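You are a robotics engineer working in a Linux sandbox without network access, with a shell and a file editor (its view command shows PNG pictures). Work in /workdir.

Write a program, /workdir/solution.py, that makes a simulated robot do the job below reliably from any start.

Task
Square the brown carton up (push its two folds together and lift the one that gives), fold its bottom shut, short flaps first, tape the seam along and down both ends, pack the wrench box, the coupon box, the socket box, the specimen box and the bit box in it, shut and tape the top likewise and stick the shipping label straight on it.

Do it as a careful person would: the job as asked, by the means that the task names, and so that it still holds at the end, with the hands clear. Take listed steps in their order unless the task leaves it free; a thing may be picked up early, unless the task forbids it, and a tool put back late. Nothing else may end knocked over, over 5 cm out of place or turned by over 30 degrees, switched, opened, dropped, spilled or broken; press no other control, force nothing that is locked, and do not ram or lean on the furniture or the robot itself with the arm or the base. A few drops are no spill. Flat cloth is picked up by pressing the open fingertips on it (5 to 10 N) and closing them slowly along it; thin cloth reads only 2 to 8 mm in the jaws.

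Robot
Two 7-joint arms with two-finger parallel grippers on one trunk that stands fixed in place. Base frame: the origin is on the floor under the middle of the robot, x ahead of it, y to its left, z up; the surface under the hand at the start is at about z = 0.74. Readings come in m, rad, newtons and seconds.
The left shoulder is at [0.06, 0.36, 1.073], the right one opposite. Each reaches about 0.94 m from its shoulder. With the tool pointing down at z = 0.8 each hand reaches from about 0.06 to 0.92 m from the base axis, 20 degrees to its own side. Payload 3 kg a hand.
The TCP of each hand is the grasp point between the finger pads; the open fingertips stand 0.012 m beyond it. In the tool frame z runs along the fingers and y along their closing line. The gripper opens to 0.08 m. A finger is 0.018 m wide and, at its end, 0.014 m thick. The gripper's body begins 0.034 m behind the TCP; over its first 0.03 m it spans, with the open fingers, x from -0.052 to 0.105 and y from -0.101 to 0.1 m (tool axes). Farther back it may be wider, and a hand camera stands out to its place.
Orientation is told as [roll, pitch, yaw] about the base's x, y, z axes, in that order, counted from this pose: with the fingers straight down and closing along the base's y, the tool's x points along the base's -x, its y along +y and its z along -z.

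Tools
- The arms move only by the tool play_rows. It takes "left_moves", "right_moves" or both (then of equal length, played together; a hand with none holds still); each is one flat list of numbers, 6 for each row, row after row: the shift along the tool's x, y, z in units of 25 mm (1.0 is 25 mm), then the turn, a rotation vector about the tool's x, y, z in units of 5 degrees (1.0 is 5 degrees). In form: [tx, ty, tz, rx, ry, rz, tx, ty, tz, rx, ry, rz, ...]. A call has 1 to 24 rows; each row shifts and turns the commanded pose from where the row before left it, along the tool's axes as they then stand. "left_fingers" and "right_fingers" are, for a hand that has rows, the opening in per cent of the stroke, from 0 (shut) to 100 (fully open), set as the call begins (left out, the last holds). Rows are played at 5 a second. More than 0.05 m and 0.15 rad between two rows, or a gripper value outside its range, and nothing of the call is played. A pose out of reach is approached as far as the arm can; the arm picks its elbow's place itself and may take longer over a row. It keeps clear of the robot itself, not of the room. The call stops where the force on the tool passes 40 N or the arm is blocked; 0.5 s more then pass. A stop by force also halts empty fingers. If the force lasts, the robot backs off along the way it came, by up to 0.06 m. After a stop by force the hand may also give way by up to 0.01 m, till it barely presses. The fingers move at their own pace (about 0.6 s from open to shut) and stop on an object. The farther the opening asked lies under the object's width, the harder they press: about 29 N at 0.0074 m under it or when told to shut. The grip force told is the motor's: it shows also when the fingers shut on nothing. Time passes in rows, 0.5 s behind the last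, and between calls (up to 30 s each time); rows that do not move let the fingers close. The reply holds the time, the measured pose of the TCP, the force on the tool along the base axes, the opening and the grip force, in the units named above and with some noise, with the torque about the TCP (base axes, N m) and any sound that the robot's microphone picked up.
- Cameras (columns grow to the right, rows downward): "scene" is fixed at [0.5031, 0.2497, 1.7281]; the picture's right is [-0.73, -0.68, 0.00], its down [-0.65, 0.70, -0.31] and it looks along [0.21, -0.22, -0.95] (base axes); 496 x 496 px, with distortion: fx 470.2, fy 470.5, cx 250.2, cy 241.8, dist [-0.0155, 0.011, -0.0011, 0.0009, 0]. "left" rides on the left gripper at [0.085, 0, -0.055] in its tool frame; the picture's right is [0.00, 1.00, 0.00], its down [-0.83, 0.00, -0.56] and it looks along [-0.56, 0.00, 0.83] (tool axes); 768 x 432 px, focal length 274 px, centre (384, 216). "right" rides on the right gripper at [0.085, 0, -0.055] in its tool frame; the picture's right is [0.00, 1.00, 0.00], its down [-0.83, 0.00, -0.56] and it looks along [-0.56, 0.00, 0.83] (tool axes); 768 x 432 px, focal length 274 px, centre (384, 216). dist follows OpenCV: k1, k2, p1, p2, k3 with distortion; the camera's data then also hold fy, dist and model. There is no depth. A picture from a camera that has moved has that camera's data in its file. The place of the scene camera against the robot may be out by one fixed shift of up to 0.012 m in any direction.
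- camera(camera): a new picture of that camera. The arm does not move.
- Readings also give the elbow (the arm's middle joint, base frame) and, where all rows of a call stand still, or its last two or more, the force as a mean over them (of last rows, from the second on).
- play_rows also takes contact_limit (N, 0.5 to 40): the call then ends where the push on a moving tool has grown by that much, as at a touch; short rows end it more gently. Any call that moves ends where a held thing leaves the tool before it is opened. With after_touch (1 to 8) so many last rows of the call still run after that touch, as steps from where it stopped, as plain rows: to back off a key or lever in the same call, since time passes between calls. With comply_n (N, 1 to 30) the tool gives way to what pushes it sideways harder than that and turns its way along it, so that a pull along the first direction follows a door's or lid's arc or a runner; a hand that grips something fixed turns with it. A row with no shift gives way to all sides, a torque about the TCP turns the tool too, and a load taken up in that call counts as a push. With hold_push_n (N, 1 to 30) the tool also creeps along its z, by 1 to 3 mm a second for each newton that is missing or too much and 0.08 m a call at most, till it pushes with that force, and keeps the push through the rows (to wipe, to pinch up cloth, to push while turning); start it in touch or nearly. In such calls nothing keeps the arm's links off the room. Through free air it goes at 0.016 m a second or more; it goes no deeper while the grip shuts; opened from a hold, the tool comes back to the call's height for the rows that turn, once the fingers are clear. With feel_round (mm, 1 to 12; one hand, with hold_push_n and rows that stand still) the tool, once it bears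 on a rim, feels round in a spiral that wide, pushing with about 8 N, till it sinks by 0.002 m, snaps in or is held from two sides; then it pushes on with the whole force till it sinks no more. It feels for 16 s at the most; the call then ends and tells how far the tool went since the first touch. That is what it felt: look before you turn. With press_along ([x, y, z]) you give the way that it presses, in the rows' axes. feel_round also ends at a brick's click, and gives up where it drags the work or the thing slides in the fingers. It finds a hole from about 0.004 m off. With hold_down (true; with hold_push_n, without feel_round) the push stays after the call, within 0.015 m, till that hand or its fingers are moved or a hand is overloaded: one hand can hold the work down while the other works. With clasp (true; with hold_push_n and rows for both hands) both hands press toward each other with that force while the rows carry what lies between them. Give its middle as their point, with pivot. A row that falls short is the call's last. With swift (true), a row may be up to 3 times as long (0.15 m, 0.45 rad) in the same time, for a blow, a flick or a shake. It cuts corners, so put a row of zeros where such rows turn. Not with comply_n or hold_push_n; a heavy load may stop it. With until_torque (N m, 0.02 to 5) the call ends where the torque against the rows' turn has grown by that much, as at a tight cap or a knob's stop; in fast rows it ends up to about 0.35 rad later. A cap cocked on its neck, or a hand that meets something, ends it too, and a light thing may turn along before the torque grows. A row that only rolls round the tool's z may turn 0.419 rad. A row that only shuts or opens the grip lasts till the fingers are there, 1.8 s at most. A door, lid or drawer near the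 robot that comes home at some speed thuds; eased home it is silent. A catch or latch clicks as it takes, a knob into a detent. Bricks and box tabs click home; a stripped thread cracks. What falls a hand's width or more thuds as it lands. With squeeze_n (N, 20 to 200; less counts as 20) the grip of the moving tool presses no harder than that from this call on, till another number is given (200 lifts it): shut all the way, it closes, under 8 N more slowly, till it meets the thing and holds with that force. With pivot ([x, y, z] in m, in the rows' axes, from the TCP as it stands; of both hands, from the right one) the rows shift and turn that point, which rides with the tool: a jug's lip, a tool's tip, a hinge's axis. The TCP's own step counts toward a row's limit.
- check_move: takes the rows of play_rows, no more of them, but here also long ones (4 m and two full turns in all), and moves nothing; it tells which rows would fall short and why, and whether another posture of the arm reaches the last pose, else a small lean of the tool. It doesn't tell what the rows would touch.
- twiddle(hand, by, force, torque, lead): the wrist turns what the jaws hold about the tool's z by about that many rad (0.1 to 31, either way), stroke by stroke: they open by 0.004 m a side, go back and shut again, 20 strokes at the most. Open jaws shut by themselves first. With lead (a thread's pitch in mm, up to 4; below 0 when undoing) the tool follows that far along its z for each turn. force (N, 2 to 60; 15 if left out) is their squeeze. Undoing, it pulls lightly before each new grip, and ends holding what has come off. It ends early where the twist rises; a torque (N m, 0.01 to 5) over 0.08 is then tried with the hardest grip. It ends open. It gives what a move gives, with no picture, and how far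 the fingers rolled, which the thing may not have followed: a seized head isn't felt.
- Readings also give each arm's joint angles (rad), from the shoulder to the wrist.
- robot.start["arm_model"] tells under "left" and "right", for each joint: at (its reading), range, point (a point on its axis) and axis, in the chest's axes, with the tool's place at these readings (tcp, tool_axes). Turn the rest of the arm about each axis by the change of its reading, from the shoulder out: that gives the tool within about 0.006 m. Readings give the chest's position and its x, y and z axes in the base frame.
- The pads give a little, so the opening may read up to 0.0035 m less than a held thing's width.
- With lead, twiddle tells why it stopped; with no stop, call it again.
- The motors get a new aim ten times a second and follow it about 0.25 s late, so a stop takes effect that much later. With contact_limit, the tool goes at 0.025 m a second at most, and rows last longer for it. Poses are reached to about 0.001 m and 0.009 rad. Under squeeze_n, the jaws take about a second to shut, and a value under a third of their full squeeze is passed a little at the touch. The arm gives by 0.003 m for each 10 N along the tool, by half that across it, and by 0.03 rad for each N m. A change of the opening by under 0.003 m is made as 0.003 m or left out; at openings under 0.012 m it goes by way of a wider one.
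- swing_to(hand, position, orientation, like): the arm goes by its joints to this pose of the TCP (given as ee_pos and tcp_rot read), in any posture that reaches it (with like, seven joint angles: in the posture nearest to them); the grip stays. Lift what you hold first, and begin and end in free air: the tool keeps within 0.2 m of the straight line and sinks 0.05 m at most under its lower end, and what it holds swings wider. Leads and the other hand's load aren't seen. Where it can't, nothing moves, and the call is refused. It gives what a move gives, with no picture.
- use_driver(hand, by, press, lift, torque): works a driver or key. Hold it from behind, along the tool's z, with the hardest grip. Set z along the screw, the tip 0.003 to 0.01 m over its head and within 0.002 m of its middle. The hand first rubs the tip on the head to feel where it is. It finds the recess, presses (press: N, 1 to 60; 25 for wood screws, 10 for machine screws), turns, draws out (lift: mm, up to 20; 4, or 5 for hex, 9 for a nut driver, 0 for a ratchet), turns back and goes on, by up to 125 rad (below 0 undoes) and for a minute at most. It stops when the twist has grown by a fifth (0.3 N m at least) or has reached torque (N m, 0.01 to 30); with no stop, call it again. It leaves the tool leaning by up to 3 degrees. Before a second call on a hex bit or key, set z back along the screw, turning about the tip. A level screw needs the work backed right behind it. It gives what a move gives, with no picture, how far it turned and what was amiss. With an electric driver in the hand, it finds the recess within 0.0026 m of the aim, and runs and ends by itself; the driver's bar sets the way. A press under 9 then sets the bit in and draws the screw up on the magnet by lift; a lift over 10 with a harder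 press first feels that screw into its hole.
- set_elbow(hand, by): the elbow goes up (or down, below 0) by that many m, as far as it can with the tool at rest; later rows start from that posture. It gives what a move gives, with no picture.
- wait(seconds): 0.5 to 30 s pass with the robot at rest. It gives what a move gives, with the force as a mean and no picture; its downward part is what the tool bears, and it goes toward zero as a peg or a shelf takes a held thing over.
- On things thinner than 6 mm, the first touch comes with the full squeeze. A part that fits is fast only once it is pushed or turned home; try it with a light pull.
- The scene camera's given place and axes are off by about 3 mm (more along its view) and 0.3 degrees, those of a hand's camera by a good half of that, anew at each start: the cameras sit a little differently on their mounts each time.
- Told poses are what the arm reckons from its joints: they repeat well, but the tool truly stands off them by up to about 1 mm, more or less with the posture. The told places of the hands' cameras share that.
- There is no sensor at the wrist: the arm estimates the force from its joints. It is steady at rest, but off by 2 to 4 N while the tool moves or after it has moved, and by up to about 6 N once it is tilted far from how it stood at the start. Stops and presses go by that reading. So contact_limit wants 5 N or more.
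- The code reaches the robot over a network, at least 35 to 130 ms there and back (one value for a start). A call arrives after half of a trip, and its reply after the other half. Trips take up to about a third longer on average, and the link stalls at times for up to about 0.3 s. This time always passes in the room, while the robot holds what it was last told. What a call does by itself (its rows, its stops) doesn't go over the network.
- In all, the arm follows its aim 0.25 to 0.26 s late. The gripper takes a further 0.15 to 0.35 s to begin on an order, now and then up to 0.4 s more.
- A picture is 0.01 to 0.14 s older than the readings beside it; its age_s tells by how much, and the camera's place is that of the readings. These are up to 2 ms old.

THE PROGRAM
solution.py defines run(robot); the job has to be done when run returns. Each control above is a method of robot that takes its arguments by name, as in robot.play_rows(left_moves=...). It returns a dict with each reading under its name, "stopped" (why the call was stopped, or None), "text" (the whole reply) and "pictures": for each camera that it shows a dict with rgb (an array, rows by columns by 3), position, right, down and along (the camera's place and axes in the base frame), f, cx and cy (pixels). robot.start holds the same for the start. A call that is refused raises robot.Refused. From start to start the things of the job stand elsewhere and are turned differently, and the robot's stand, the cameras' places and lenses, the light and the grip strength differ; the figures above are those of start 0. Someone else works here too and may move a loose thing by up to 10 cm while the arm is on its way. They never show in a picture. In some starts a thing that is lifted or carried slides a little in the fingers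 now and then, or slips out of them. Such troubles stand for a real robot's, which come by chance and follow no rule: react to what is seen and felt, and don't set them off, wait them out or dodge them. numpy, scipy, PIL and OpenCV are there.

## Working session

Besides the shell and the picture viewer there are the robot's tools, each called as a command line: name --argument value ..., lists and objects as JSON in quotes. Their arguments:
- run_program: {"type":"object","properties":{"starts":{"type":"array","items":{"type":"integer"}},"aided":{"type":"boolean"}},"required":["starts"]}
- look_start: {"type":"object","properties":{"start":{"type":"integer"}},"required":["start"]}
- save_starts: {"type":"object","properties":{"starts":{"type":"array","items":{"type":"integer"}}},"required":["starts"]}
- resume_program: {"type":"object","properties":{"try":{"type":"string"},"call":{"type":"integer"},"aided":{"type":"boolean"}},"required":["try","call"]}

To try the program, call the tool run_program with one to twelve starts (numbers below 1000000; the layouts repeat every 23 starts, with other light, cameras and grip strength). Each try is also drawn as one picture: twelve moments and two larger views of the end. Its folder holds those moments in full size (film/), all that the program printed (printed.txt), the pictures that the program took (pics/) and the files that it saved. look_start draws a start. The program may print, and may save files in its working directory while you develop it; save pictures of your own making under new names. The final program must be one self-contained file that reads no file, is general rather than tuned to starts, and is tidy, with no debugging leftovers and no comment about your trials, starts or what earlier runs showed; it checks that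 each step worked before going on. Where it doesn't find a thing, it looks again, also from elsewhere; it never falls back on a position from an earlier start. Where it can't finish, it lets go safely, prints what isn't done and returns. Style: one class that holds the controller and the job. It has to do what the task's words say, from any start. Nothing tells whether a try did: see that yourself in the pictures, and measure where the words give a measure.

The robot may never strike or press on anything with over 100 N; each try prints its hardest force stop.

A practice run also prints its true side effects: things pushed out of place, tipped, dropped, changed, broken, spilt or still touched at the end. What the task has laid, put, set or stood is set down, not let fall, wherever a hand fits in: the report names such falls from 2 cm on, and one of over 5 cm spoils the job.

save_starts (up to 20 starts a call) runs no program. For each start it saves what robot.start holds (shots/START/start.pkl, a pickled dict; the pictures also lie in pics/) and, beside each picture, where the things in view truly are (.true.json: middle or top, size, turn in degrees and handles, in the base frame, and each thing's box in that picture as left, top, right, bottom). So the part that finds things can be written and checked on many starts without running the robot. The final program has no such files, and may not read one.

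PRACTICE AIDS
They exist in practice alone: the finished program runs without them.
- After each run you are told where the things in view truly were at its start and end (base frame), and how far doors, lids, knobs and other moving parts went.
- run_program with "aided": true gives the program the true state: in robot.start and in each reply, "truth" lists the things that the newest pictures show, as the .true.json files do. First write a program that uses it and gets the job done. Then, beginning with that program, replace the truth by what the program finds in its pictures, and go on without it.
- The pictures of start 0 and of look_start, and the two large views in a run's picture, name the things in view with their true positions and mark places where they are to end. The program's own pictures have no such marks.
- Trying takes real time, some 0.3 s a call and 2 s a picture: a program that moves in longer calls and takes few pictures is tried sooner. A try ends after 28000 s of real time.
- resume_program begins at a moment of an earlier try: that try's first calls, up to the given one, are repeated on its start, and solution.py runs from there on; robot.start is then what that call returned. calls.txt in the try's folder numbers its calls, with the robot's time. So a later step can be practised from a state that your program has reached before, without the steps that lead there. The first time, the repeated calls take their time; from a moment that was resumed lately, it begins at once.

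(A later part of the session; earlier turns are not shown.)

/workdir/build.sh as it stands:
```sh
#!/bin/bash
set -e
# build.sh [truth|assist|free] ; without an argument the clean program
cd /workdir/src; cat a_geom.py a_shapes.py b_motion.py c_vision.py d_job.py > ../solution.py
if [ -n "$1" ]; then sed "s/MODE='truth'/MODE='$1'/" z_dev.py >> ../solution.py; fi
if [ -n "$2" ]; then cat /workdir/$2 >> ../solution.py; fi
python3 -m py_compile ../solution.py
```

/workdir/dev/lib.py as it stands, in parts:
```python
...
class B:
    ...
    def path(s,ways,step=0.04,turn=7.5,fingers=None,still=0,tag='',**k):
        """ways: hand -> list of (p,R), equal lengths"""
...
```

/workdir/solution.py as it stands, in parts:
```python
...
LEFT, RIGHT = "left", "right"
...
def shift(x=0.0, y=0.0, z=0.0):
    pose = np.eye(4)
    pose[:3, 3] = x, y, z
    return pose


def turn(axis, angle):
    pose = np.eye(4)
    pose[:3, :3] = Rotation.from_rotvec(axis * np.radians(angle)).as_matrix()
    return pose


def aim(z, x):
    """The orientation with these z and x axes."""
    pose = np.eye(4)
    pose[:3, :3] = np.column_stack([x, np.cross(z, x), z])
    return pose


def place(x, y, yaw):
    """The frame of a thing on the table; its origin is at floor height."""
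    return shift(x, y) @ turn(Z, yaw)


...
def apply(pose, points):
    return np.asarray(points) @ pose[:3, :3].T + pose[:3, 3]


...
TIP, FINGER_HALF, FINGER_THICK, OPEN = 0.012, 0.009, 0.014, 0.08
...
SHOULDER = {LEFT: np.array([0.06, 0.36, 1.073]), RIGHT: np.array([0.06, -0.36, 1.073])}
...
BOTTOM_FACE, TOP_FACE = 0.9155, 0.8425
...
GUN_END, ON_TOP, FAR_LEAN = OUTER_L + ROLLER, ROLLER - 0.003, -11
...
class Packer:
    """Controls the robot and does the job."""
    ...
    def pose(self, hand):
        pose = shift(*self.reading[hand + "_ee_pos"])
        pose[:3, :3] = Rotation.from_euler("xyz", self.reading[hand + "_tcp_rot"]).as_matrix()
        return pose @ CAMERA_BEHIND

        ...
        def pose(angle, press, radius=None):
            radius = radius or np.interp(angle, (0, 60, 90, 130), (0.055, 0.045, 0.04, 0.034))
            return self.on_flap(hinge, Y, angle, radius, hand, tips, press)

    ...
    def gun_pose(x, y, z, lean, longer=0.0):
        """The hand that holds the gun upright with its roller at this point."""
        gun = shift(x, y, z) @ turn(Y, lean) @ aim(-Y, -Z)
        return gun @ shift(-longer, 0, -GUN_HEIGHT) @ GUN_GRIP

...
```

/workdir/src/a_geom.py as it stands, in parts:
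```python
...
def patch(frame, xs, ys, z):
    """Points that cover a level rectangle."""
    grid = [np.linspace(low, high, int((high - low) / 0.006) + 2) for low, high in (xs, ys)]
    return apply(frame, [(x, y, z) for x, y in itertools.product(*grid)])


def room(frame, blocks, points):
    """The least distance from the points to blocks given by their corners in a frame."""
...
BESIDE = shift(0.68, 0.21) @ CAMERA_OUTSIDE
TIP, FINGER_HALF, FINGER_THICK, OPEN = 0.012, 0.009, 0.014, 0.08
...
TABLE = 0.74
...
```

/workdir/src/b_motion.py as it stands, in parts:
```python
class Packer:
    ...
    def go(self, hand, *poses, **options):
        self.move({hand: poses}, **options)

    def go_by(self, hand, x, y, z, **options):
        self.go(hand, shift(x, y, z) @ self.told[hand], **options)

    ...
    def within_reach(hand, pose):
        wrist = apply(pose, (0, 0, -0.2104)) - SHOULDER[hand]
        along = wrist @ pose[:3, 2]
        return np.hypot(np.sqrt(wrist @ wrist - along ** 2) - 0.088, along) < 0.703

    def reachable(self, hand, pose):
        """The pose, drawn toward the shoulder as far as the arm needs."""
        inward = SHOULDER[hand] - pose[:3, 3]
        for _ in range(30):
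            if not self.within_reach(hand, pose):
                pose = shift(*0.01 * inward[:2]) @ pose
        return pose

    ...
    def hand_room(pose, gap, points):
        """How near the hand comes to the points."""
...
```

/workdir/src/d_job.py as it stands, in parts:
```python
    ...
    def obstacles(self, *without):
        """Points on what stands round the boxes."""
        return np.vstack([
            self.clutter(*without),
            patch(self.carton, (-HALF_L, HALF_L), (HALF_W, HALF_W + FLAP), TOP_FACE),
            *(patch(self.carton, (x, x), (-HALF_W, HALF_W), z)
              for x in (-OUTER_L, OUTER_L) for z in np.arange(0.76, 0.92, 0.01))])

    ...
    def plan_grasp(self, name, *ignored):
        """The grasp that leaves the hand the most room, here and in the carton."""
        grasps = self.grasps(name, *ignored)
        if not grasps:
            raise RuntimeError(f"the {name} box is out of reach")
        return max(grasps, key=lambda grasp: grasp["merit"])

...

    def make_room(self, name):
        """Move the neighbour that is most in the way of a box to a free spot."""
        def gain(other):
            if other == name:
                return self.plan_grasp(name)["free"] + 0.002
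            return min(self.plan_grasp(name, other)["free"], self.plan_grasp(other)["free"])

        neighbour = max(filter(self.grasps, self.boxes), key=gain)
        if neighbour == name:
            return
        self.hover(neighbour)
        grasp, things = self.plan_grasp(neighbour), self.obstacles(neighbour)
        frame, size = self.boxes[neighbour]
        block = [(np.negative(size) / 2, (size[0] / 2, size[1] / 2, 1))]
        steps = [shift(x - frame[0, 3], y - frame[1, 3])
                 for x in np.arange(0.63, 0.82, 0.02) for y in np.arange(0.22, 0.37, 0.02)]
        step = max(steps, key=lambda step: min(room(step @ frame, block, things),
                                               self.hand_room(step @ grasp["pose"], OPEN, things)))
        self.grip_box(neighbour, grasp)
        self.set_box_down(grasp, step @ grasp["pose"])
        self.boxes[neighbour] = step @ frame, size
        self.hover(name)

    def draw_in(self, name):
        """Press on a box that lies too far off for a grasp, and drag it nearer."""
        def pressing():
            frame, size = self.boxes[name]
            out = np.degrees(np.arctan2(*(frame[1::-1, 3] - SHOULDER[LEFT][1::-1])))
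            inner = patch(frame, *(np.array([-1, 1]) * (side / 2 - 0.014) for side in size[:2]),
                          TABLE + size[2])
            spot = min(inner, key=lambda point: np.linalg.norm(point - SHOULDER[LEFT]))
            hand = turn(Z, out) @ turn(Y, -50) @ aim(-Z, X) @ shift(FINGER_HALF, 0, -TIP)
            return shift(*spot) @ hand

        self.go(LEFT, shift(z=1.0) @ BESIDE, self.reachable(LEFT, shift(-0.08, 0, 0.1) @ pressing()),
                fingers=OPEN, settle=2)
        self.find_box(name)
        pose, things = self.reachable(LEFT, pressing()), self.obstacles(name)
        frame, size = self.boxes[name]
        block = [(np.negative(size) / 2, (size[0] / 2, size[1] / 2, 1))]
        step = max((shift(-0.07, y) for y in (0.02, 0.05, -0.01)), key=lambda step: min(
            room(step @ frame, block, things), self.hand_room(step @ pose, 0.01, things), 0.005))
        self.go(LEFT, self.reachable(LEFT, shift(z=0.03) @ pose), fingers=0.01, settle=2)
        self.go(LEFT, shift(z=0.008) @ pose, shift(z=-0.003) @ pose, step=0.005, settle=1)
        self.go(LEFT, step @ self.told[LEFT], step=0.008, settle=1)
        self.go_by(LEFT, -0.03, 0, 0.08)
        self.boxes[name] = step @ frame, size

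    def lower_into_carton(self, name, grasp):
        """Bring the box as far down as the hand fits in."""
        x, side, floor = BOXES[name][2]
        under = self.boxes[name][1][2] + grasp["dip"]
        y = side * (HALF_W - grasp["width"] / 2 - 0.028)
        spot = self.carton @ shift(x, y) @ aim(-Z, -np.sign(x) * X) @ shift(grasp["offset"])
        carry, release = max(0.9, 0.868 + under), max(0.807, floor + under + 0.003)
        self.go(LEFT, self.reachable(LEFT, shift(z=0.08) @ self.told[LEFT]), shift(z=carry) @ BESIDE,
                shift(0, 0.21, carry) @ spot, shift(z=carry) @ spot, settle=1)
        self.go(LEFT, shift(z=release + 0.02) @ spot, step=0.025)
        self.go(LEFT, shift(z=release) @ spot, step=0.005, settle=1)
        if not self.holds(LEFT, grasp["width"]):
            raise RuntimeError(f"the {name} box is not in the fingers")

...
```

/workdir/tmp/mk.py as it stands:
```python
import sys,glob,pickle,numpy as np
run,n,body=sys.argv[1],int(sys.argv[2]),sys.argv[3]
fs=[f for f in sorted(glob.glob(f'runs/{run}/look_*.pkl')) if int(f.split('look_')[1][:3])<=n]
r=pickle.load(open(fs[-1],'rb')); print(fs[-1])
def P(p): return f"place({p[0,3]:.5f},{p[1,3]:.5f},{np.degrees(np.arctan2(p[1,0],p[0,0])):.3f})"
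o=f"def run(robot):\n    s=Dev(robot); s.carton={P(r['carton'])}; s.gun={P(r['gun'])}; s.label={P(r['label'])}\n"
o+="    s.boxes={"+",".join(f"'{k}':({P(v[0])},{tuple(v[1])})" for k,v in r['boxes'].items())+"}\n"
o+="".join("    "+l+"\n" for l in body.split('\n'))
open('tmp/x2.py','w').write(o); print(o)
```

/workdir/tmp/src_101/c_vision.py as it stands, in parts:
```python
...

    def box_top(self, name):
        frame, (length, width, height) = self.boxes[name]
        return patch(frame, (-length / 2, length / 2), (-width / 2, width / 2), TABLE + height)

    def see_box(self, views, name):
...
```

resume_program --try "089_start116" --call 206

```text
start 116: the program ran to its end; ended at 592 s after 57 calls; force stops 0; side effects: none; picture: runs/109_start116/film.png
truly, at the start (base frame, m): brown carton middle [0.737, -0.024, 0.742], turned -96.0 degrees; wrench box middle [0.685, 0.309, 0.751], turned -6.0 degrees; brown carton inside top [0.695, -0.02, 0.818], turned -96.0 degrees; coupon box middle [0.706, 0.167, 0.752], turned -84.0 degrees; socket box middle [0.604, 0.187, 0.756], turned -60.0 degrees; specimen box middle [0.796, 0.221, 0.755], turned -93.0 degrees; bit box middle [0.884, 0.154, 0.754], turned -110.0 degrees; shipping label middle [0.898, -0.281, 0.815], turned -98.0 degrees; brown carton back bottom flap middle [0.636, -0.164, 0.751], turned to 0.0 degrees (shut 90.0, open 0.0); brown carton back wall middle [0.722, -0.173, 0.751], turned to 178.0 degrees (shut 90.0, open 0.0); brown carton front bottom flap middle [0.651, -0.015, 0.742], turned to 0.0 degrees (shut 90.0, open 0.0); brown carton left bottom flap middle [0.658, 0.014, 0.748], turned to 0.0 degrees (shut 90.0, open 0.0); brown carton back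 top flap middle [0.808, -0.182, 0.751], turned to 0.0 degrees (shut 90.0, open 0.0); brown carton left wall middle [0.74, 0.006, 0.748], turned to 2.0 degrees (shut 90.0, open 0.0); brown carton front top flap middle [0.823, -0.033, 0.742], turned to 0.0 degrees (shut 90.0, open 0.0); brown carton left top flap middle [0.822, -0.002, 0.748], turned to 0.0 degrees (shut 90.0, open 0.0)
truly, at the end (base frame, m): brown carton middle [0.667, 0.008, 0.79], turned 1.0 degrees; wrench box middle [0.691, -0.096, 0.759], turned 2.0 degrees; brown carton inside top [0.669, -0.069, 0.748], turned 1.0 degrees; coupon box middle [0.626, -0.045, 0.759], turned -177.0 degrees; socket box middle [0.717, -0.048, 0.763], turned 2.0 degrees; specimen box middle [0.661, -0.096, 0.785], turned -178.0 degrees; bit box middle [0.945, 0.139, 0.754], turned -104.0 degrees; shipping label middle [0.898, -0.281, 0.815], turned -98.0 degrees; brown carton front top flap middle [0.666, 0.045, 0.849], turned to -73.0 degrees (shut 90.0, open 0.0); brown carton back top flap middle [0.676, -0.184, 0.842], turned to -85.8 degrees (shut 90.0, open 0.0); red tape gun middle [0.78, -0.485, 0.769], turned 2.0 degrees; brown carton back wall middle [0.675, -0.146, 0.79], turned to 91.8 degrees (shut 90.0, open 0.0); brown carton left top flap middle [0.564, -0.071, 0.873], turned to 0.0 degrees (shut 90.0, open 0.0); brown carton right top flap middle [0.778, -0.066, 0.873], turned to -0.0 degrees (shut 90.0, open 0.0); brown carton left wall middle [0.564, -0.072, 0.79], turned to 88.2 degrees (shut 90.0, open 0.0); brown carton back bottom flap middle [0.674, -0.108, 0.742], turned to 89.9 degrees (shut 90.0, open 0.0)
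truly, parts that move: brown carton back bottom flap turns from 90 (shut) to 0 (open) degrees: 0 at the start, -2.2 to 90.4 on the way, 89.9 at the end; brown carton back wall turns from 90 (shut) to 0 (open) degrees: 178 at the start, 45 to 178 on the way, 91.8 at the end; brown carton front bottom flap turns from 90 (shut) to 0 (open) degrees: 0 at the start, 0 to 90.4 on the way, 89.7 at the end; brown carton left bottom flap turns from 90 (shut) to 0 (open) degrees: 0 at the start, 0 to 151 on the way, 89.7 at the end; brown carton back top flap turns from 90 (shut) to 0 (open) degrees: 0 at the start, -143.1 to 1.3 on the way, -85.8 at the end; brown carton left wall turns from 90 (shut) to 0 (open) degrees: 2 at the start, 2 to 135 on the way, 88.2 at the end; brown carton front top flap turns from 90 (shut) to 0 (open) degrees: 0 at the start, -143.2 to 1.4 on the way, -73 at the end; brown carton left top flap turns from 90 (shut) to 0 (open) degrees: 0 at the start, 0 to 0 on the way, 0 at the end
{'bit': (array([[ 0.18309094, -0.98309598,  0.        ,  0.9415    ],
       [ 0.98309598,  0.18309094,  0.        ,  0.142     ],
       [ 0.        ,  0.        ,  1.        ,  0.        ],
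       [ 0.        ,  0.        ,  0.        ,  1.        ]]), (0.06, 0.045, 0.028))} 0
{'bit': (array([[ 0.22225794, -0.9749879 ,  0.        ,  0.941     ],
       [ 0.9749879 ,  0.22225794,  0.        ,  0.141     ],
       [ 0.        ,  0.        ,  1.        ,  0.        ],
       [ 0.        ,  0.        ,  0.        ,  1.        ]]), (0.06, 0.045, 0.028))} 0
{'bit': (array([[ 0.18309094, -0.98309598,  0.        ,  0.942     ],
       [ 0.98309598,  0.18309094,  0.        ,  0.142     ],
       [ 0.        ,  0.        ,  1.        ,  0.        ],
       [ 0.        ,  0.        ,  0.        ,  1.        ]]), (0.06, 0.045, 0.028))} 0
{'bit': (array([[ 0.22225784, -0.97498792,  0.        ,  0.9415    ],
       [ 0.97498792,  0.22225784,  0.        ,  0.1425    ],
       [ 0.        ,  0.        ,  1.        ,  0.        ],
       [ 0.        ,  0.        ,  0.        ,  1.        ]]), (0.06, 0.045, 0.028))} 0
{'bit': (array([[ 0.20923867, -0.9778646 ,  0.        ,  0.9405    ],
       [ 0.9778646 ,  0.20923867,  0.        ,  0.142     ],
       [ 0.        ,  0.        ,  1.        ,  0.        ],
       [ 0.        ,  0.        ,  0.        ,  1.        ]]), (0.06, 0.045, 0.028))} 0
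```

```bash
cd /workdir; grep -E "draw_in|run:" runs/109_start116/log.txt | cut -c1-170 | head -24; python3 - <<'E'
import sys; sys.path.insert(0,'.')
from solution import *
def st(pose):
    w=apply(pose,(0,0,-0.2104))-SHOULDER[LEFT]; a=w@pose[:3,2]; return np.hypot(np.sqrt(w@w-a*a)-0.088,a)
for R in (0.88,0.89,0.90,0.91):
    print(R,[(l,round(st(shift(0.06+R,0.36,0.768)@turn(Y,-l)@aim(-Z,X)@shift(FINGER_HALF,0,-TIP)),4)) for l in (30,35,40,45,50,55,60)])
    print(R,[(l,round(st(shift(0.06+R,0.36,0.768)@turn(Y,-l)@aim(-Z,X)@shift(-FINGER_HALF,0,-TIP)),4)) for l in (30,35,40,45,50,55,60)])
E
```

```text
1 run:1789 468s l e[0.7 0.9 -0.1] F[1 1 1] g20.3/0 q[0.1 1.0 -0.0 1.3 -1.9 -0.1 -1.3]
2 run:1789 469s l e[-0.0 2.0 0.1] F[1 2 0] g20.3/0 q[0.0 1.2 0.2 1.0 -2.1 -0.0 -1.2]
3 run:1789 473s l e[-0.2 0.4 -0.6] F[-2 2 -0] g20.3/0 q[-0.0 1.5 0.4 0.7 -1.2 0.1 -2.4]
4 run:1789 475s l e[0.2 1.2 -0.4] F[1 2 -0] g20.3/0 q[0.1 0.8 -0.1 1.4 -1.9 -0.1 -1.3]
8 run:1790 483s l e[0.6 0.7 0.2] F[1 2 -1] g79.6/0 q[0.0 -0.1 0.2 2.3 -0.0 0.7 0.3]
9 run:1790 look left
9 run:1790 bit ok [12 4] [29 56] [29 56] [0.942 0.142] 79.5 moved [57 -11] 
10 draw_in:1425 490s l e[-0.8 -0.4 -0.2] F[-0 2 -0] g79.6/0 q[0.1 0.7 0.1 1.7 -1.0 0.2 -1.8]
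11 draw_in:1425 492s l e[-0.6 -0.4 -0.2] F[-1 2 0] g79.6/0 q[0.2 0.9 -0.1 1.4 -1.3 -0.1 -1.9]
12 draw_in:1427 look left
12 draw_in:1427 bit ok [30 66] [30 66] [0.945 0.139] 76.4 moved [3 -3] 
13 draw_in:1433 494s l e[-0.3 0.7 -0.5] F[-0 3 -2] g10.4/0 q[-0.0 1.4 0.4 0.9 -1.0 0.1 -2.5]
14 draw_in:1434 497s l e[-0.4 0.9 -0.5] F[-0 2 -1] g10.4/0 q[0.0 1.5 0.4 0.7 -1.0 0.1 -2.5]
15 draw_in:1435 500s l e[-0.9 1.1 -0.4] F[2 0 -2] g10.4/0 q[0.4 1.3 -0.6 1.2 -1.0 -0.5 -1.7]
16 draw_in:1436 501s l e[-0.6 1.1 -0.1] F[-1 1 -0] g10.4/0 q[0.5 1.0 -0.6 1.6 -1.0 -0.5 -1.9]
20 run:1795 511s l e[-1.1 0.2 -0.7] F[2 -0 -2] g80.1/0 q[0.0 -0.1 0.2 2.3 -0.0 0.7 0.3]
21 run:1795 look left
21 run:1795 bit ok [6 0] [28 55] [28 55] [0.941 0.141] 77.2 moved [66 -48] 
22 draw_in:1425 517s l e[0.2 0.1 -0.2] F[2 2 0] g80.1/0 q[0.1 0.7 0.1 1.7 -1.0 0.2 -1.8]
23 draw_in:1425 519s l e[-0.1 -0.0 0.1] F[-0 2 -0] g80.1/0 q[0.2 1.0 -0.1 1.4 -1.3 -0.1 -1.9]
24 draw_in:1427 look left
24 draw_in:1427 bit ok [31 66] [31 66] [0.945 0.139] 76.4 moved [4 -2] 
25 draw_in:1433 522s l e[0.3 0.2 -0.2] F[1 2 0] g9.6/0 q[0.0 1.4 0.3 0.9 -1.0 0.1 -2.5]
26 draw_in:1434 524s l e[-0.3 0.5 -0.1] F[-1 3 1] g9.6/0 q[0.0 1.5 0.4 0.7 -1.0 0.1 -2.5]
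0.88 [(30, np.float64(0.7167)), (35, np.float64(0.708)), (40, np.float64(0.7015)), (45, np.float64(0.6973)), (50, np.float64(0.6954)), (55, np.float64(0.696)), (60, np.float64(0.6989))]
0.88 [(30, np.float64(0.7034)), (35, np.float64(0.6962)), (40, np.float64(0.6914)), (45, np.float64(0.689)), (50, np.float64(0.6891)), (55, np.float64(0.6917)), (60, np.float64(0.6967))]
0.89 [(30, np.float64(0.7264)), (35, np.float64(0.7177)), (40, np.float64(0.7111)), (45, np.float64(0.7068)), (50, np.float64(0.7049)), (55, np.float64(0.7054)), (60, np.float64(0.7082))]
0.89 [(30, np.float64(0.7132)), (35, np.float64(0.7059)), (40, np.float64(0.701)), (45, np.float64(0.6985)), (50, np.float64(0.6985)), (55, np.float64(0.701)), (60, np.float64(0.7059))]
0.9 [(30, np.float64(0.7362)), (35, np.float64(0.7274)), (40, np.float64(0.7208)), (45, np.float64(0.7164)), (50, np.float64(0.7144)), (55, np.float64(0.7148)), (60, np.float64(0.7175))]
0.9 [(30, np.float64(0.7229)), (35, np.float64(0.7156)), (40, np.float64(0.7106)), (45, np.float64(0.708)), (50, np.float64(0.7079)), (55, np.float64(0.7103)), (60, np.float64(0.7151))]
0.91 [(30, np.float64(0.746)), (35, np.float64(0.7372)), (40, np.float64(0.7305)), (45, np.float64(0.726)), (50, np.float64(0.7239)), (55, np.float64(0.7242)), (60, np.float64(0.7268))]
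0.91 [(30, np.float64(0.7327)), (35, np.float64(0.7253)), (40, np.float64(0.7202)), (45, np.float64(0.7175)), (50, np.float64(0.7173)), (55, np.float64(0.7196)), (60, np.float64(0.7243))]
```

```bash
cd /workdir; python3 - <<'E'
import sys; sys.path.insert(0,'.')
from solution import *
def st(pose):
    w=apply(pose,(0,0,-0.2104))-SHOULDER[LEFT]; a=w@pose[:3,2]; return np.hypot(np.sqrt(w@w-a*a)-0.088,a)
R=0.90
for side in (1,-1):
  for yaw in (0,-10,-20,-30,-40):
    print(side,yaw,[(l,round(float(st(shift(0.06+R,0.36,0.768)@turn(Z,yaw)@turn(Y,-l)@aim(-Z,X)@shift(FINGER_HALF,side*0.047,-TIP))),4)) for l in (40,45,50,55,60,65,70)])
E
```

```text
1 0 [(40, 0.722), (45, 0.7176), (50, 0.7156), (55, 0.7158), (60, 0.7184), (65, 0.723), (70, 0.7283)]
1 -10 [(40, 0.7145), (45, 0.71), (50, 0.7078), (55, 0.7077), (60, 0.7096), (65, 0.7128), (70, 0.7152)]
1 -20 [(40, 0.7091), (45, 0.7041), (50, 0.7009), (55, 0.6993), (60, 0.6988), (65, 0.6987), (70, 0.6984)]
1 -30 [(40, 0.7067), (45, 0.7013), (50, 0.6973), (55, 0.6945), (60, 0.6926), (65, 0.6913), (70, 0.6905)]
1 -40 [(40, 0.7085), (45, 0.7032), (50, 0.699), (55, 0.6959), (60, 0.6938), (65, 0.6925), (70, 0.692)]
-1 0 [(40, 0.722), (45, 0.7176), (50, 0.7156), (55, 0.7158), (60, 0.7184), (65, 0.723), (70, 0.7283)]
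-1 -10 [(40, 0.7314), (45, 0.7265), (50, 0.7236), (55, 0.7225), (60, 0.7228), (65, 0.7238), (70, 0.7243)]
-1 -20 [(40, 0.7426), (45, 0.7372), (50, 0.7333), (55, 0.7307), (60, 0.7291), (65, 0.7282), (70, 0.7274)]
-1 -30 [(40, 0.7562), (45, 0.7506), (50, 0.7462), (55, 0.7429), (60, 0.7405), (65, 0.739), (70, 0.7381)]
-1 -40 [(40, 0.7723), (45, 0.767), (50, 0.7628), (55, 0.7597), (60, 0.7574), (65, 0.7561), (70, 0.7557)]
```

```bash
cd /workdir; cat > tmp/ed1.py <<'E'
import sys,re; sys.path.insert(0,'dev'); from ed import sub
s=open('src/d_job.py').read()
a=s.index('    def draw_in'); b=s.index('    def lower_into_carton')
s=s[:a]+'''    def draw_in(self, name):
        """Press one fingertip on a box that lies too far off for a grasp, and drag it nearer."""
        frame, size = self.boxes[name]
        spot = min(self.box_top(name, 0.014), key=lambda point: np.linalg.norm(point - SHOULDER[LEFT]))
        out = np.degrees(np.arctan2(*(spot - SHOULDER[LEFT])[1::-1]))
        hand = turn(Z, out + 30) @ turn(Y, -52) @ aim(-Z, X)
        pose = shift(*spot) @ hand @ shift(FINGER_HALF, -(OPEN + FINGER_THICK) / 2, -TIP)
        pose = self.reachable(LEFT, pose)
        step = self.roomiest(name, pose, [shift(-0.06, y) for y in (0.02, 0.05, -0.01)])
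        self.go(LEFT, shift(z=1.0) @ BESIDE, shift(-0.08, 0, 0.1) @ pose, shift(z=0.01) @ pose,
                fingers=OPEN, settle=2)
        self.go(LEFT, shift(z=-0.003) @ pose, step=0.004, settle=1)
        self.go(LEFT, step @ self.told[LEFT], step=0.008, settle=1)
        self.go_by(LEFT, 0, 0, 0.15)
        self.boxes[name] = step @ frame, size

'''+s[b:]
open('src/d_job.py','w').write(s)
sub('d_job.py','''    def make_room(self, name):
''','''    def roomiest(self, name, pose, steps):
        """The step after which a box, and the hand that has this pose on it, have the most room."""
        (frame, size), things = self.boxes[name], self.obstacles(name)
        block = [(np.negative(size) / 2, (size[0] / 2, size[1] / 2, 1))]
        return max(steps, key=lambda step: min(room(step @ frame, block, things),
                                               self.hand_room(step @ pose, OPEN, things)))

    def make_room(self, name):
''')
sub('d_job.py','''        grasp, things = self.plan_grasp(neighbour), self.obstacles(neighbour)
        frame, size = self.boxes[neighbour]
        block = [(np.negative(size) / 2, (size[0] / 2, size[1] / 2, 1))]
        steps = [shift(x - frame[0, 3], y - frame[1, 3])
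                 for x in np.arange(0.63, 0.82, 0.02) for y in np.arange(0.22, 0.37, 0.02)]
        step = max(steps, key=lambda step: min(room(step @ frame, block, things),
                                               self.hand_room(step @ grasp["pose"], OPEN, things)))
''','''        grasp, (frame, size) = self.plan_grasp(neighbour), self.boxes[neighbour]
        step = self.roomiest(neighbour, grasp["pose"], [
            shift(x - frame[0, 3], y - frame[1, 3])
            for x in np.arange(0.63, 0.82, 0.02) for y in np.arange(0.22, 0.37, 0.02)])
''')
sub('c_vision.py','''    def box_top(self, name):
        frame, (length, width, height) = self.boxes[name]
        return patch(frame, (-length / 2, length / 2), (-width / 2, width / 2), TABLE + height)
''','''    def box_top(self, name, inset=0.0):
        frame, size = self.boxes[name]
        x, y = np.maximum(np.array(size[:2]) / 2 - inset, 0)
        return patch(frame, (-x, x), (-y, y), TABLE + size[2])
''')
sub('b_motion.py','''        for _ in range(30):
            if not self.within_reach(hand, pose):
                pose = shift(*0.01 * inward[:2]) @ pose
''','''        for _ in range(100):
            if not self.within_reach(hand, pose):
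                pose = shift(*0.003 * inward[:2]) @ pose
''')
E
python3 tmp/ed1.py; python3 tmp/mk.py 109_start116 9 "for _ in range(3):
    if not s.attempt(s.pack_box,'bit'): s.withdraw(LEFT)
    s.leave_carton()
    if 'bit' not in s.boxes: break
    s.go(LEFT, OVERLOOK, fingers=OPEN, settle=2); s.find_box('bit'); print(s.boxes['bit'][0][:2,3], len(s.grasps('bit')))"; sed -i "s/s.boxes={.*/s.boxes={'bit':(place(0.9415,0.142,79.5),(0.06,0.045,0.028))}/" tmp/x2.py; ./build.sh dev tmp/x2.py; sed -n 205,218p runs/109_start116/calls.txt; head -3 runs/109_start116/calls.txt
```

```text
runs/109_start116/look_009_run.pkl
def run(robot):
    s=Dev(robot); s.carton=place(0.67600,-0.06400,1.098); s.gun=place(0.92145,-0.52959,2.247); s.label=place(0.89750,-0.28150,-7.721)
    s.boxes={'bit':(place(0.88400,0.15300,69.500),(0.06, 0.045, 0.028))}
    for _ in range(3):
        if not s.attempt(s.pack_box,'bit'): s.withdraw(LEFT)
        s.leave_carton()
        if 'bit' not in s.boxes: break
        s.go(LEFT, OVERLOOK, fingers=OPEN, settle=2); s.find_box('bit'); print(s.boxes['bit'][0][:2,3], len(s.grasps('bit')))

205 462.4 s play_rows
206 462.4 s camera
207 467.9 s play_rows
208 469.2 s play_rows
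209 472.6 s play_rows
210 474.6 s play_rows
211 475.4 s play_rows
212 476.2 s play_rows
213 479.8 s play_rows
214 483.4 s play_rows
215 483.4 s camera
216 490.1 s play_rows
217 491.8 s play_rows
218 491.9 s camera
1 1.6 s play_rows
2 1.7 s camera
3 2.7 s camera
```

```bash
cd /workdir; python3 tmp/mk.py 089_start116 206 "s.boxes={'bit':(place(0.884,0.153,69.5),(0.06, 0.045, 0.028))}
out=-14; hand=turn(Z,out)@turn(Y,-50)@aim(-Z,X)@shift(FINGER_HALF,0,-TIP)
R=lambda r,z: shift(0.06,0.36,z)@turn(Z,out)@shift(r)@turn(Z,-out)@hand
s.go(LEFT,R(0.80,0.85),fingers=0.02); s.go(LEFT,R(0.81,0.75),settle=1); s.go(LEFT,R(0.878,0.752),step=0.006,settle=2); s.go(LEFT,R(0.80,0.80),R(0.78,0.9))
s.leave_carton(); s.go(LEFT, OVERLOOK, fingers=OPEN, settle=2); s.find_box('bit'); print(s.boxes['bit'][0][:2,3], len(s.grasps('bit')))
for _ in range(3):
    if not s.attempt(s.pack_box,'bit'): s.withdraw(LEFT)
    s.leave_carton()
    if 'bit' not in s.boxes: break
    s.go(LEFT, OVERLOOK, fingers=OPEN, settle=2); s.find_box('bit'); print(s.boxes['bit'][0][:2,3], len(s.grasps('bit')))" >/dev/null; ./build.sh dev tmp/x2.py
```

```text
(no output)
```

resume_program --try "089_start116" --call 206

```text
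start 116: the program ran to its end; ended at 551 s after 39 calls; force stops 0; side effects: none; picture: runs/110_start116/film.png
truly, at the start (base frame, m): brown carton middle [0.737, -0.024, 0.742], turned -96.0 degrees; wrench box middle [0.685, 0.309, 0.751], turned -6.0 degrees; brown carton inside top [0.695, -0.02, 0.818], turned -96.0 degrees; coupon box middle [0.706, 0.167, 0.752], turned -84.0 degrees; socket box middle [0.604, 0.187, 0.756], turned -60.0 degrees; specimen box middle [0.796, 0.221, 0.755], turned -93.0 degrees; bit box middle [0.884, 0.154, 0.754], turned -110.0 degrees; shipping label middle [0.898, -0.281, 0.815], turned -98.0 degrees; brown carton back bottom flap middle [0.636, -0.164, 0.751], turned to 0.0 degrees (shut 90.0, open 0.0); brown carton back wall middle [0.722, -0.173, 0.751], turned to 178.0 degrees (shut 90.0, open 0.0); brown carton front bottom flap middle [0.651, -0.015, 0.742], turned to 0.0 degrees (shut 90.0, open 0.0); brown carton left bottom flap middle [0.658, 0.014, 0.748], turned to 0.0 degrees (shut 90.0, open 0.0); brown carton back top flap middle [0.808, -0.182, 0.751], turned to 0.0 degrees (shut 90.0, open 0.0); brown carton left wall middle [0.74, 0.006, 0.748], turned to 2.0 degrees (shut 90.0, open 0.0); brown carton front top flap middle [0.823, -0.033, 0.742], turned to 0.0 degrees (shut 90.0, open 0.0); brown carton left top flap middle [0.822, -0.002, 0.748], turned to 0.0 degrees (shut 90.0, open 0.0)
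truly, at the end (base frame, m): brown carton middle [0.668, 0.008, 0.79], turned 1.0 degrees; wrench box middle [0.691, -0.096, 0.759], turned 1.0 degrees; brown carton inside top [0.669, -0.069, 0.748], turned 1.0 degrees; coupon box middle [0.626, -0.044, 0.759], turned -177.0 degrees; socket box middle [0.718, -0.048, 0.763], turned 2.0 degrees; specimen box middle [0.661, -0.096, 0.785], turned -178.0 degrees; bit box middle [0.915, 0.196, 0.754], turned -105.0 degrees; shipping label middle [0.898, -0.281, 0.815], turned -98.0 degrees; brown carton back top flap middle [0.676, -0.183, 0.842], turned to -85.8 degrees (shut 90.0, open 0.0); brown carton front top flap middle [0.667, 0.045, 0.849], turned to -73.2 degrees (shut 90.0, open 0.0); red tape gun middle [0.78, -0.485, 0.769], turned 2.0 degrees; brown carton back wall middle [0.675, -0.145, 0.79], turned to 91.8 degrees (shut 90.0, open 0.0); brown carton left top flap middle [0.565, -0.071, 0.873], turned to 0.0 degrees (shut 90.0, open 0.0); brown carton right top flap middle [0.778, -0.066, 0.873], turned to -0.0 degrees (shut 90.0, open 0.0); brown carton left wall middle [0.565, -0.071, 0.79], turned to 88.2 degrees (shut 90.0, open 0.0); brown carton back bottom flap middle [0.674, -0.107, 0.742], turned to 89.9 degrees (shut 90.0, open 0.0)
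truly, parts that move: brown carton back bottom flap turns from 90 (shut) to 0 (open) degrees: 0 at the start, 0 to 89.9 on the way, 89.9 at the end; brown carton back wall turns from 90 (shut) to 0 (open) degrees: 178 at the start, 91.8 to 178 on the way, 91.8 at the end; brown carton front bottom flap turns from 90 (shut) to 0 (open) degrees: 0 at the start, 0 to 89.7 on the way, 89.7 at the end; brown carton left bottom flap turns from 90 (shut) to 0 (open) degrees: 0 at the start, 0 to 0 on the way, 0 at the end; brown carton back top flap turns from 90 (shut) to 0 (open) degrees: 0 at the start, -86.4 to 0 on the way, -85.8 at the end; brown carton left wall turns from 90 (shut) to 0 (open) degrees: 2 at the start, 2 to 88.2 on the way, 88.2 at the end; brown carton front top flap turns from 90 (shut) to 0 (open) degrees: 0 at the start, -113.6 to 0 on the way, -73.2 at the end; brown carton left top flap turns from 90 (shut) to 0 (open) degrees: 0 at the start, 0 to 0 on the way, 0 at the end
[0.942 0.142] 0
[0.9335 0.16  ] 0
[0.9325 0.173 ] 0
[0.912 0.198] 2
```

```bash
cd /workdir; grep -E "draw_in|bit" runs/110_start116/log.txt | cut -c1-170 | head -24; ls runs/110_start116/film
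```

```text
9 run:1786 bit ok [12 4] [28 57] [28 57] [0.942 0.142] 75.6 moved [58 -11] 
10 draw_in:1428 490s l e[0.4 -0.9 -0.4] F[-2 1 -2] g79.6/0 q[0.3 0.8 -0.1 1.5 -1.3 0.4 -1.3]
11 draw_in:1428 492s l e[-1.0 0.2 -1.5] F[-0 4 0] g79.6/0 q[0.2 1.3 -0.0 0.9 -1.3 0.4 -1.6]
12 draw_in:1430 494s l e[0.7 -0.9 2.5] F[-1 0 6] g79.8/0 q[0.2 1.4 -0.0 0.8 -1.3 0.4 -1.6]
13 draw_in:1431 497s l e[-0.4 -0.5 -0.9] F[-0 -1 -2] g79.6/0 q[0.3 1.1 -0.3 1.3 -1.6 0.2 -1.1]
14 draw_in:1432 498s l e[-0.7 -0.6 -1.3] F[0 2 2] g79.6/0 q[0.3 0.8 -0.2 1.5 -1.4 0.2 -1.4]
19 run:1791 bit ok [9 9] [28 57] [28 57] [0.933 0.160] 77.9 moved [52 -32] 
20 draw_in:1428 513s l e[-0.3 -0.6 -0.9] F[-3 2 0] g79.6/0 q[0.3 0.7 -0.2 1.6 -1.3 0.3 -1.3]
21 draw_in:1428 515s l e[-0.5 -1.1 -0.4] F[1 1 0] g79.6/0 q[0.2 1.3 -0.1 1.0 -1.3 0.3 -1.5]
22 draw_in:1430 516s l e[0.2 -1.6 2.6] F[-0 1 7] g79.6/0 q[0.2 1.3 -0.1 0.9 -1.3 0.3 -1.5]
23 draw_in:1431 519s l e[-1.0 -0.7 -1.0] F[0 -0 0] g79.6/0 q[0.3 1.1 -0.4 1.3 -1.6 0.1 -0.9]
24 draw_in:1432 521s l e[-0.8 -0.2 -0.8] F[2 1 0] g79.6/0 q[0.3 0.7 -0.3 1.5 -1.4 0.2 -1.4]
29 run:1791 bit ok [7 0] [27 59] [26 60] [0.932 0.173] 78.7 moved [59 -37] 
30 draw_in:1428 535s l e[-1.1 -0.6 -0.4] F[-1 1 1] g79.6/0 q[0.4 0.7 -0.2 1.6 -1.3 0.3 -1.3]
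31 draw_in:1428 537s l e[-1.4 0.1 -1.7] F[-1 -0 1] g79.6/0 q[0.2 1.2 -0.2 1.0 -1.3 0.3 -1.5]
32 draw_in:1430 539s l e[-0.3 -1.3 2.9] F[-1 1 7] g79.6/1 q[0.2 1.3 -0.2 1.0 -1.3 0.3 -1.4]
33 draw_in:1431 542s l e[-0.9 0.5 -1.3] F[-0 2 1] g79.6/0 q[0.4 1.1 -0.4 1.3 -1.6 0.1 -0.9]
34 draw_in:1432 543s l e[-0.3 1.0 -1.5] F[-1 0 -1] g79.6/0 q[0.3 0.7 -0.3 1.6 -1.3 0.2 -1.4]
39 run:1791 bit ok [9 22] [28 56] [28 56] [0.912 0.198] 78.7 moved [39 -25] 
00_462s.png
01_462s.png
02_490s.png
03_490s.png
04_490s.png
05_516s.png
06_516s.png
07_544s.png
08_544s.png
09_544s.png
10_551s.png
11_551s.png
```

```bash
cd /workdir; python3 - <<'E'
import sys; sys.path.insert(0,'dev'); from ed import sub
sub('d_job.py','self.go(LEFT, shift(z=-0.003) @ pose, step=0.004, settle=1)\n        self.go(LEFT, step','self.go(LEFT, shift(z=-0.007) @ pose, step=0.004, settle=1)\n        self.go(LEFT, step')
E
./build.sh dev tmp/x2.py
```

```text
(no output)
```

resume_program --try "089_start116" --call 206

```text
start 116: the program ran to its end; ended at 537 s after 33 calls; force stops 0; side effects: none; picture: runs/111_start116/film.png
truly, at the start (base frame, m): brown carton middle [0.737, -0.024, 0.742], turned -96.0 degrees; wrench box middle [0.685, 0.309, 0.751], turned -6.0 degrees; brown carton inside top [0.695, -0.02, 0.818], turned -96.0 degrees; coupon box middle [0.706, 0.167, 0.752], turned -84.0 degrees; socket box middle [0.604, 0.187, 0.756], turned -60.0 degrees; specimen box middle [0.796, 0.221, 0.755], turned -93.0 degrees; bit box middle [0.884, 0.154, 0.754], turned -110.0 degrees; shipping label middle [0.898, -0.281, 0.815], turned -98.0 degrees; brown carton back bottom flap middle [0.636, -0.164, 0.751], turned to 0.0 degrees (shut 90.0, open 0.0); brown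 carton back wall middle [0.722, -0.173, 0.751], turned to 178.0 degrees (shut 90.0, open 0.0); brown carton front bottom flap middle [0.651, -0.015, 0.742], turned to 0.0 degrees (shut 90.0, open 0.0); brown carton left bottom flap middle [0.658, 0.014, 0.748], turned to 0.0 degrees (shut 90.0, open 0.0); brown carton back top flap middle [0.808, -0.182, 0.751], turned to 0.0 degrees (shut 90.0, open 0.0); brown carton left wall middle [0.74, 0.006, 0.748], turned to 2.0 degrees (shut 90.0, open 0.0); brown carton front top flap middle [0.823, -0.033, 0.742], turned to 0.0 degrees (shut 90.0, open 0.0); brown carton left top flap middle [0.822, -0.002, 0.748], turned to 0.0 degrees (shut 90.0, open 0.0)
truly, at the end (base frame, m): brown carton middle [0.666, 0.007, 0.79], turned 2.0 degrees; wrench box middle [0.69, -0.096, 0.759], turned 2.0 degrees; brown carton inside top [0.668, -0.07, 0.748], turned 2.0 degrees; coupon box middle [0.625, -0.046, 0.759], turned -176.0 degrees; socket box middle [0.717, -0.048, 0.763], turned 3.0 degrees; specimen box middle [0.66, -0.097, 0.784], turned -178.0 degrees; bit box middle [0.728, -0.04, 0.793], turned -70.0 degrees; shipping label middle [0.898, -0.281, 0.815], turned -98.0 degrees; brown carton front top flap middle [0.664, 0.044, 0.849], turned to -72.7 degrees (shut 90.0, open 0.0); brown carton back top flap middle [0.676, -0.184, 0.841], turned to -85.7 degrees (shut 90.0, open 0.0); brown carton right top flap middle [0.777, -0.066, 0.873], turned to -0.0 degrees (shut 90.0, open 0.0); brown carton front bottom flap middle [0.667, -0.031, 0.742], turned to 89.8 degrees (shut 90.0, open 0.0); brown carton left top flap middle [0.564, -0.073, 0.873], turned to 0.0 degrees (shut 90.0, open 0.0); brown carton right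 wall middle [0.777, -0.066, 0.79], turned to 88.2 degrees (shut 90.0, open 0.0); brown carton left wall middle [0.564, -0.073, 0.79], turned to 88.2 degrees (shut 90.0, open 0.0); red tape gun middle [0.78, -0.485, 0.769], turned 2.0 degrees
truly, parts that move: brown carton back bottom flap turns from 90 (shut) to 0 (open) degrees: 0 at the start, 0 to 89.9 on the way, 89.9 at the end; brown carton back wall turns from 90 (shut) to 0 (open) degrees: 178 at the start, 91.8 to 178 on the way, 91.8 at the end; brown carton front bottom flap turns from 90 (shut) to 0 (open) degrees: 0 at the start, 0 to 89.8 on the way, 89.8 at the end; brown carton left bottom flap turns from 90 (shut) to 0 (open) degrees: 0 at the start, 0 to 0 on the way, 0 at the end; brown carton back top flap turns from 90 (shut) to 0 (open) degrees: 0 at the start, -86.4 to 0 on the way, -85.7 at the end; brown carton left wall turns from 90 (shut) to 0 (open) degrees: 2 at the start, 2 to 88.2 on the way, 88.2 at the end; brown carton front top flap turns from 90 (shut) to 0 (open) degrees: 0 at the start, -114.3 to 0 on the way, -72.7 at the end; brown carton left top flap turns from 90 (shut) to 0 (open) degrees: 0 at the start, 0 to 0 on the way, 0 at the end
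[0.9415 0.1415] 0
[0.9015 0.1665] 8
bit f27 dip7 o0 y157;
```

```bash
cd /workdir; ./build.sh dev; python3 - <<'E'
import sys; sys.path.insert(0,'.')
from solution import *
def st(pose):
    w=apply(pose,(0,0,-0.2104))-SHOULDER[RIGHT]; a=w@pose[:3,2]; return np.hypot(np.sqrt(w@w-a*a)-0.088,a)
for face in (BOTTOM_FACE,TOP_FACE):
  for dx in (0,0.01,0.02):
    print(face,dx,[(yaw,round(float(max(st(place(0.672+dx,-0.065,yaw)@Packer.gun_pose(GUN_END+0.014,0,face+z,FAR_LEAN)) for z in (-0.062,0.03))),3)) for yaw in (-10,-5,0,5,10,15)])
E
grep -h "tape_seam.*carton ok" runs/102_*/log.txt runs/089_*/log.txt | awk '{print $2,$6,$7,$8}' | sort | uniq | awk '{printf "%s %s %s; ", $2,$3,$4}'
```

```text
0.9155 0 [(-10, 0.626), (-5, 0.645), (0, 0.664), (5, 0.682), (10, 0.701), (15, 0.719)]
0.9155 0.01 [(-10, 0.636), (-5, 0.655), (0, 0.674), (5, 0.692), (10, 0.71), (15, 0.728)]
0.9155 0.02 [(-10, 0.646), (-5, 0.665), (0, 0.683), (5, 0.702), (10, 0.72), (15, 0.738)]
0.8425 0 [(-10, 0.634), (-5, 0.653), (0, 0.671), (5, 0.69), (10, 0.708), (15, 0.726)]
0.8425 0.01 [(-10, 0.644), (-5, 0.663), (0, 0.681), (5, 0.699), (10, 0.718), (15, 0.735)]
0.8425 0.02 [(-10, 0.654), (-5, 0.672), (0, 0.691), (5, 0.709), (10, 0.727), (15, 0.745)]
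[0.665 -0.061] 2.4; [0.668 -0.068] 1.8; [0.670 -0.070] 3.1; [0.670 -0.073] 1.5; [0.670 -0.073] 3.7; [0.672 -0.067] 4.8; [0.673 -0.065] -0.2; [0.673 -0.067] -2.6; [0.673 -0.067] -3.3; [0.674 -0.065] -3.7; [0.674 -0.066] -2.4; [0.674 -0.067] 1.1; [0.674 -0.071] 0.2; [0.675 -0.059] 0.4; [0.675 -0.066] -2.4; [0.675 -0.068] -3.1; [0.675 -0.070] -2.4; [0.676 -0.065] 2.2; [0.676 -0.067] 3.7; [0.677 -0.074] -1.1; [0.678 -0.067] -2.4; [0.680 -0.065] 1.3; [0.680 -0.066] -2.6; [0.671 -0.064] 0.0; [0.672 -0.065] -0.2; [0.672 -0.066] -2.0; [0.673 -0.060] 0.2; [0.673 -0.061] 0.2; [0.673 -0.061] 0.4; [0.673 -0.064] -0.2; [0.673 -0.064] -0.4; [0.673 -0.067] 3.1; [0.673 -0.068] -0.2; [0.674 -0.064] 1.5; [0.674 -0.065] -2.0; [0.674 -0.066] 6.1; [0.674 -0.067] -0.7; [0.674 -0.068] 0.0; [0.674 -0.070] 0.4; [0.675 -0.060] 0.7; [0.675 -0.062] 0.7; [0.675 -0.064] -0.4; [0.675 -0.068] -2.2; [0.676 -0.060] -2.2; [0.676 -0.067] 2.9; [0.676 -0.070] 3.5; [0.677 -0.065] 2.0; [0.677 -0.069] -0.9; [0.678 -0.062] -2.2; [0.679 -0.067] -0.2; [0.679 -0.068] -2.2; [0.680 -0.065] -3.5; [0.690 -0.076] 0.2; [0.693 -0.076] -0.4; 
```

```bash
cd /workdir; ./build.sh; python3 - <<'E'
import re,ast,collections
s=open('solution.py').read()
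print(len(s.split('\n')),'lines'); print([(i+1,len(l)) for i,l in enumerate(s.split('\n')) if len(l)>104])
t=ast.parse(s); names=collections.Counter(re.findall(r'[A-Za-z_][A-Za-z_0-9]*',s))
defs=[n.name for n in ast.walk(t) if isinstance(n,ast.FunctionDef)]+[n.id for n in ast.walk(t) if isinstance(n,ast.Name) and isinstance(n.ctx,ast.Store)]
print(sorted({d for d in defs if names[d]<2}))
E
python3 -m pyflakes solution.py 2>&1 | head; ./build.sh dev
```

```text
1659 lines
[]
['__init__']
python3.13: No module named pyflakes
```

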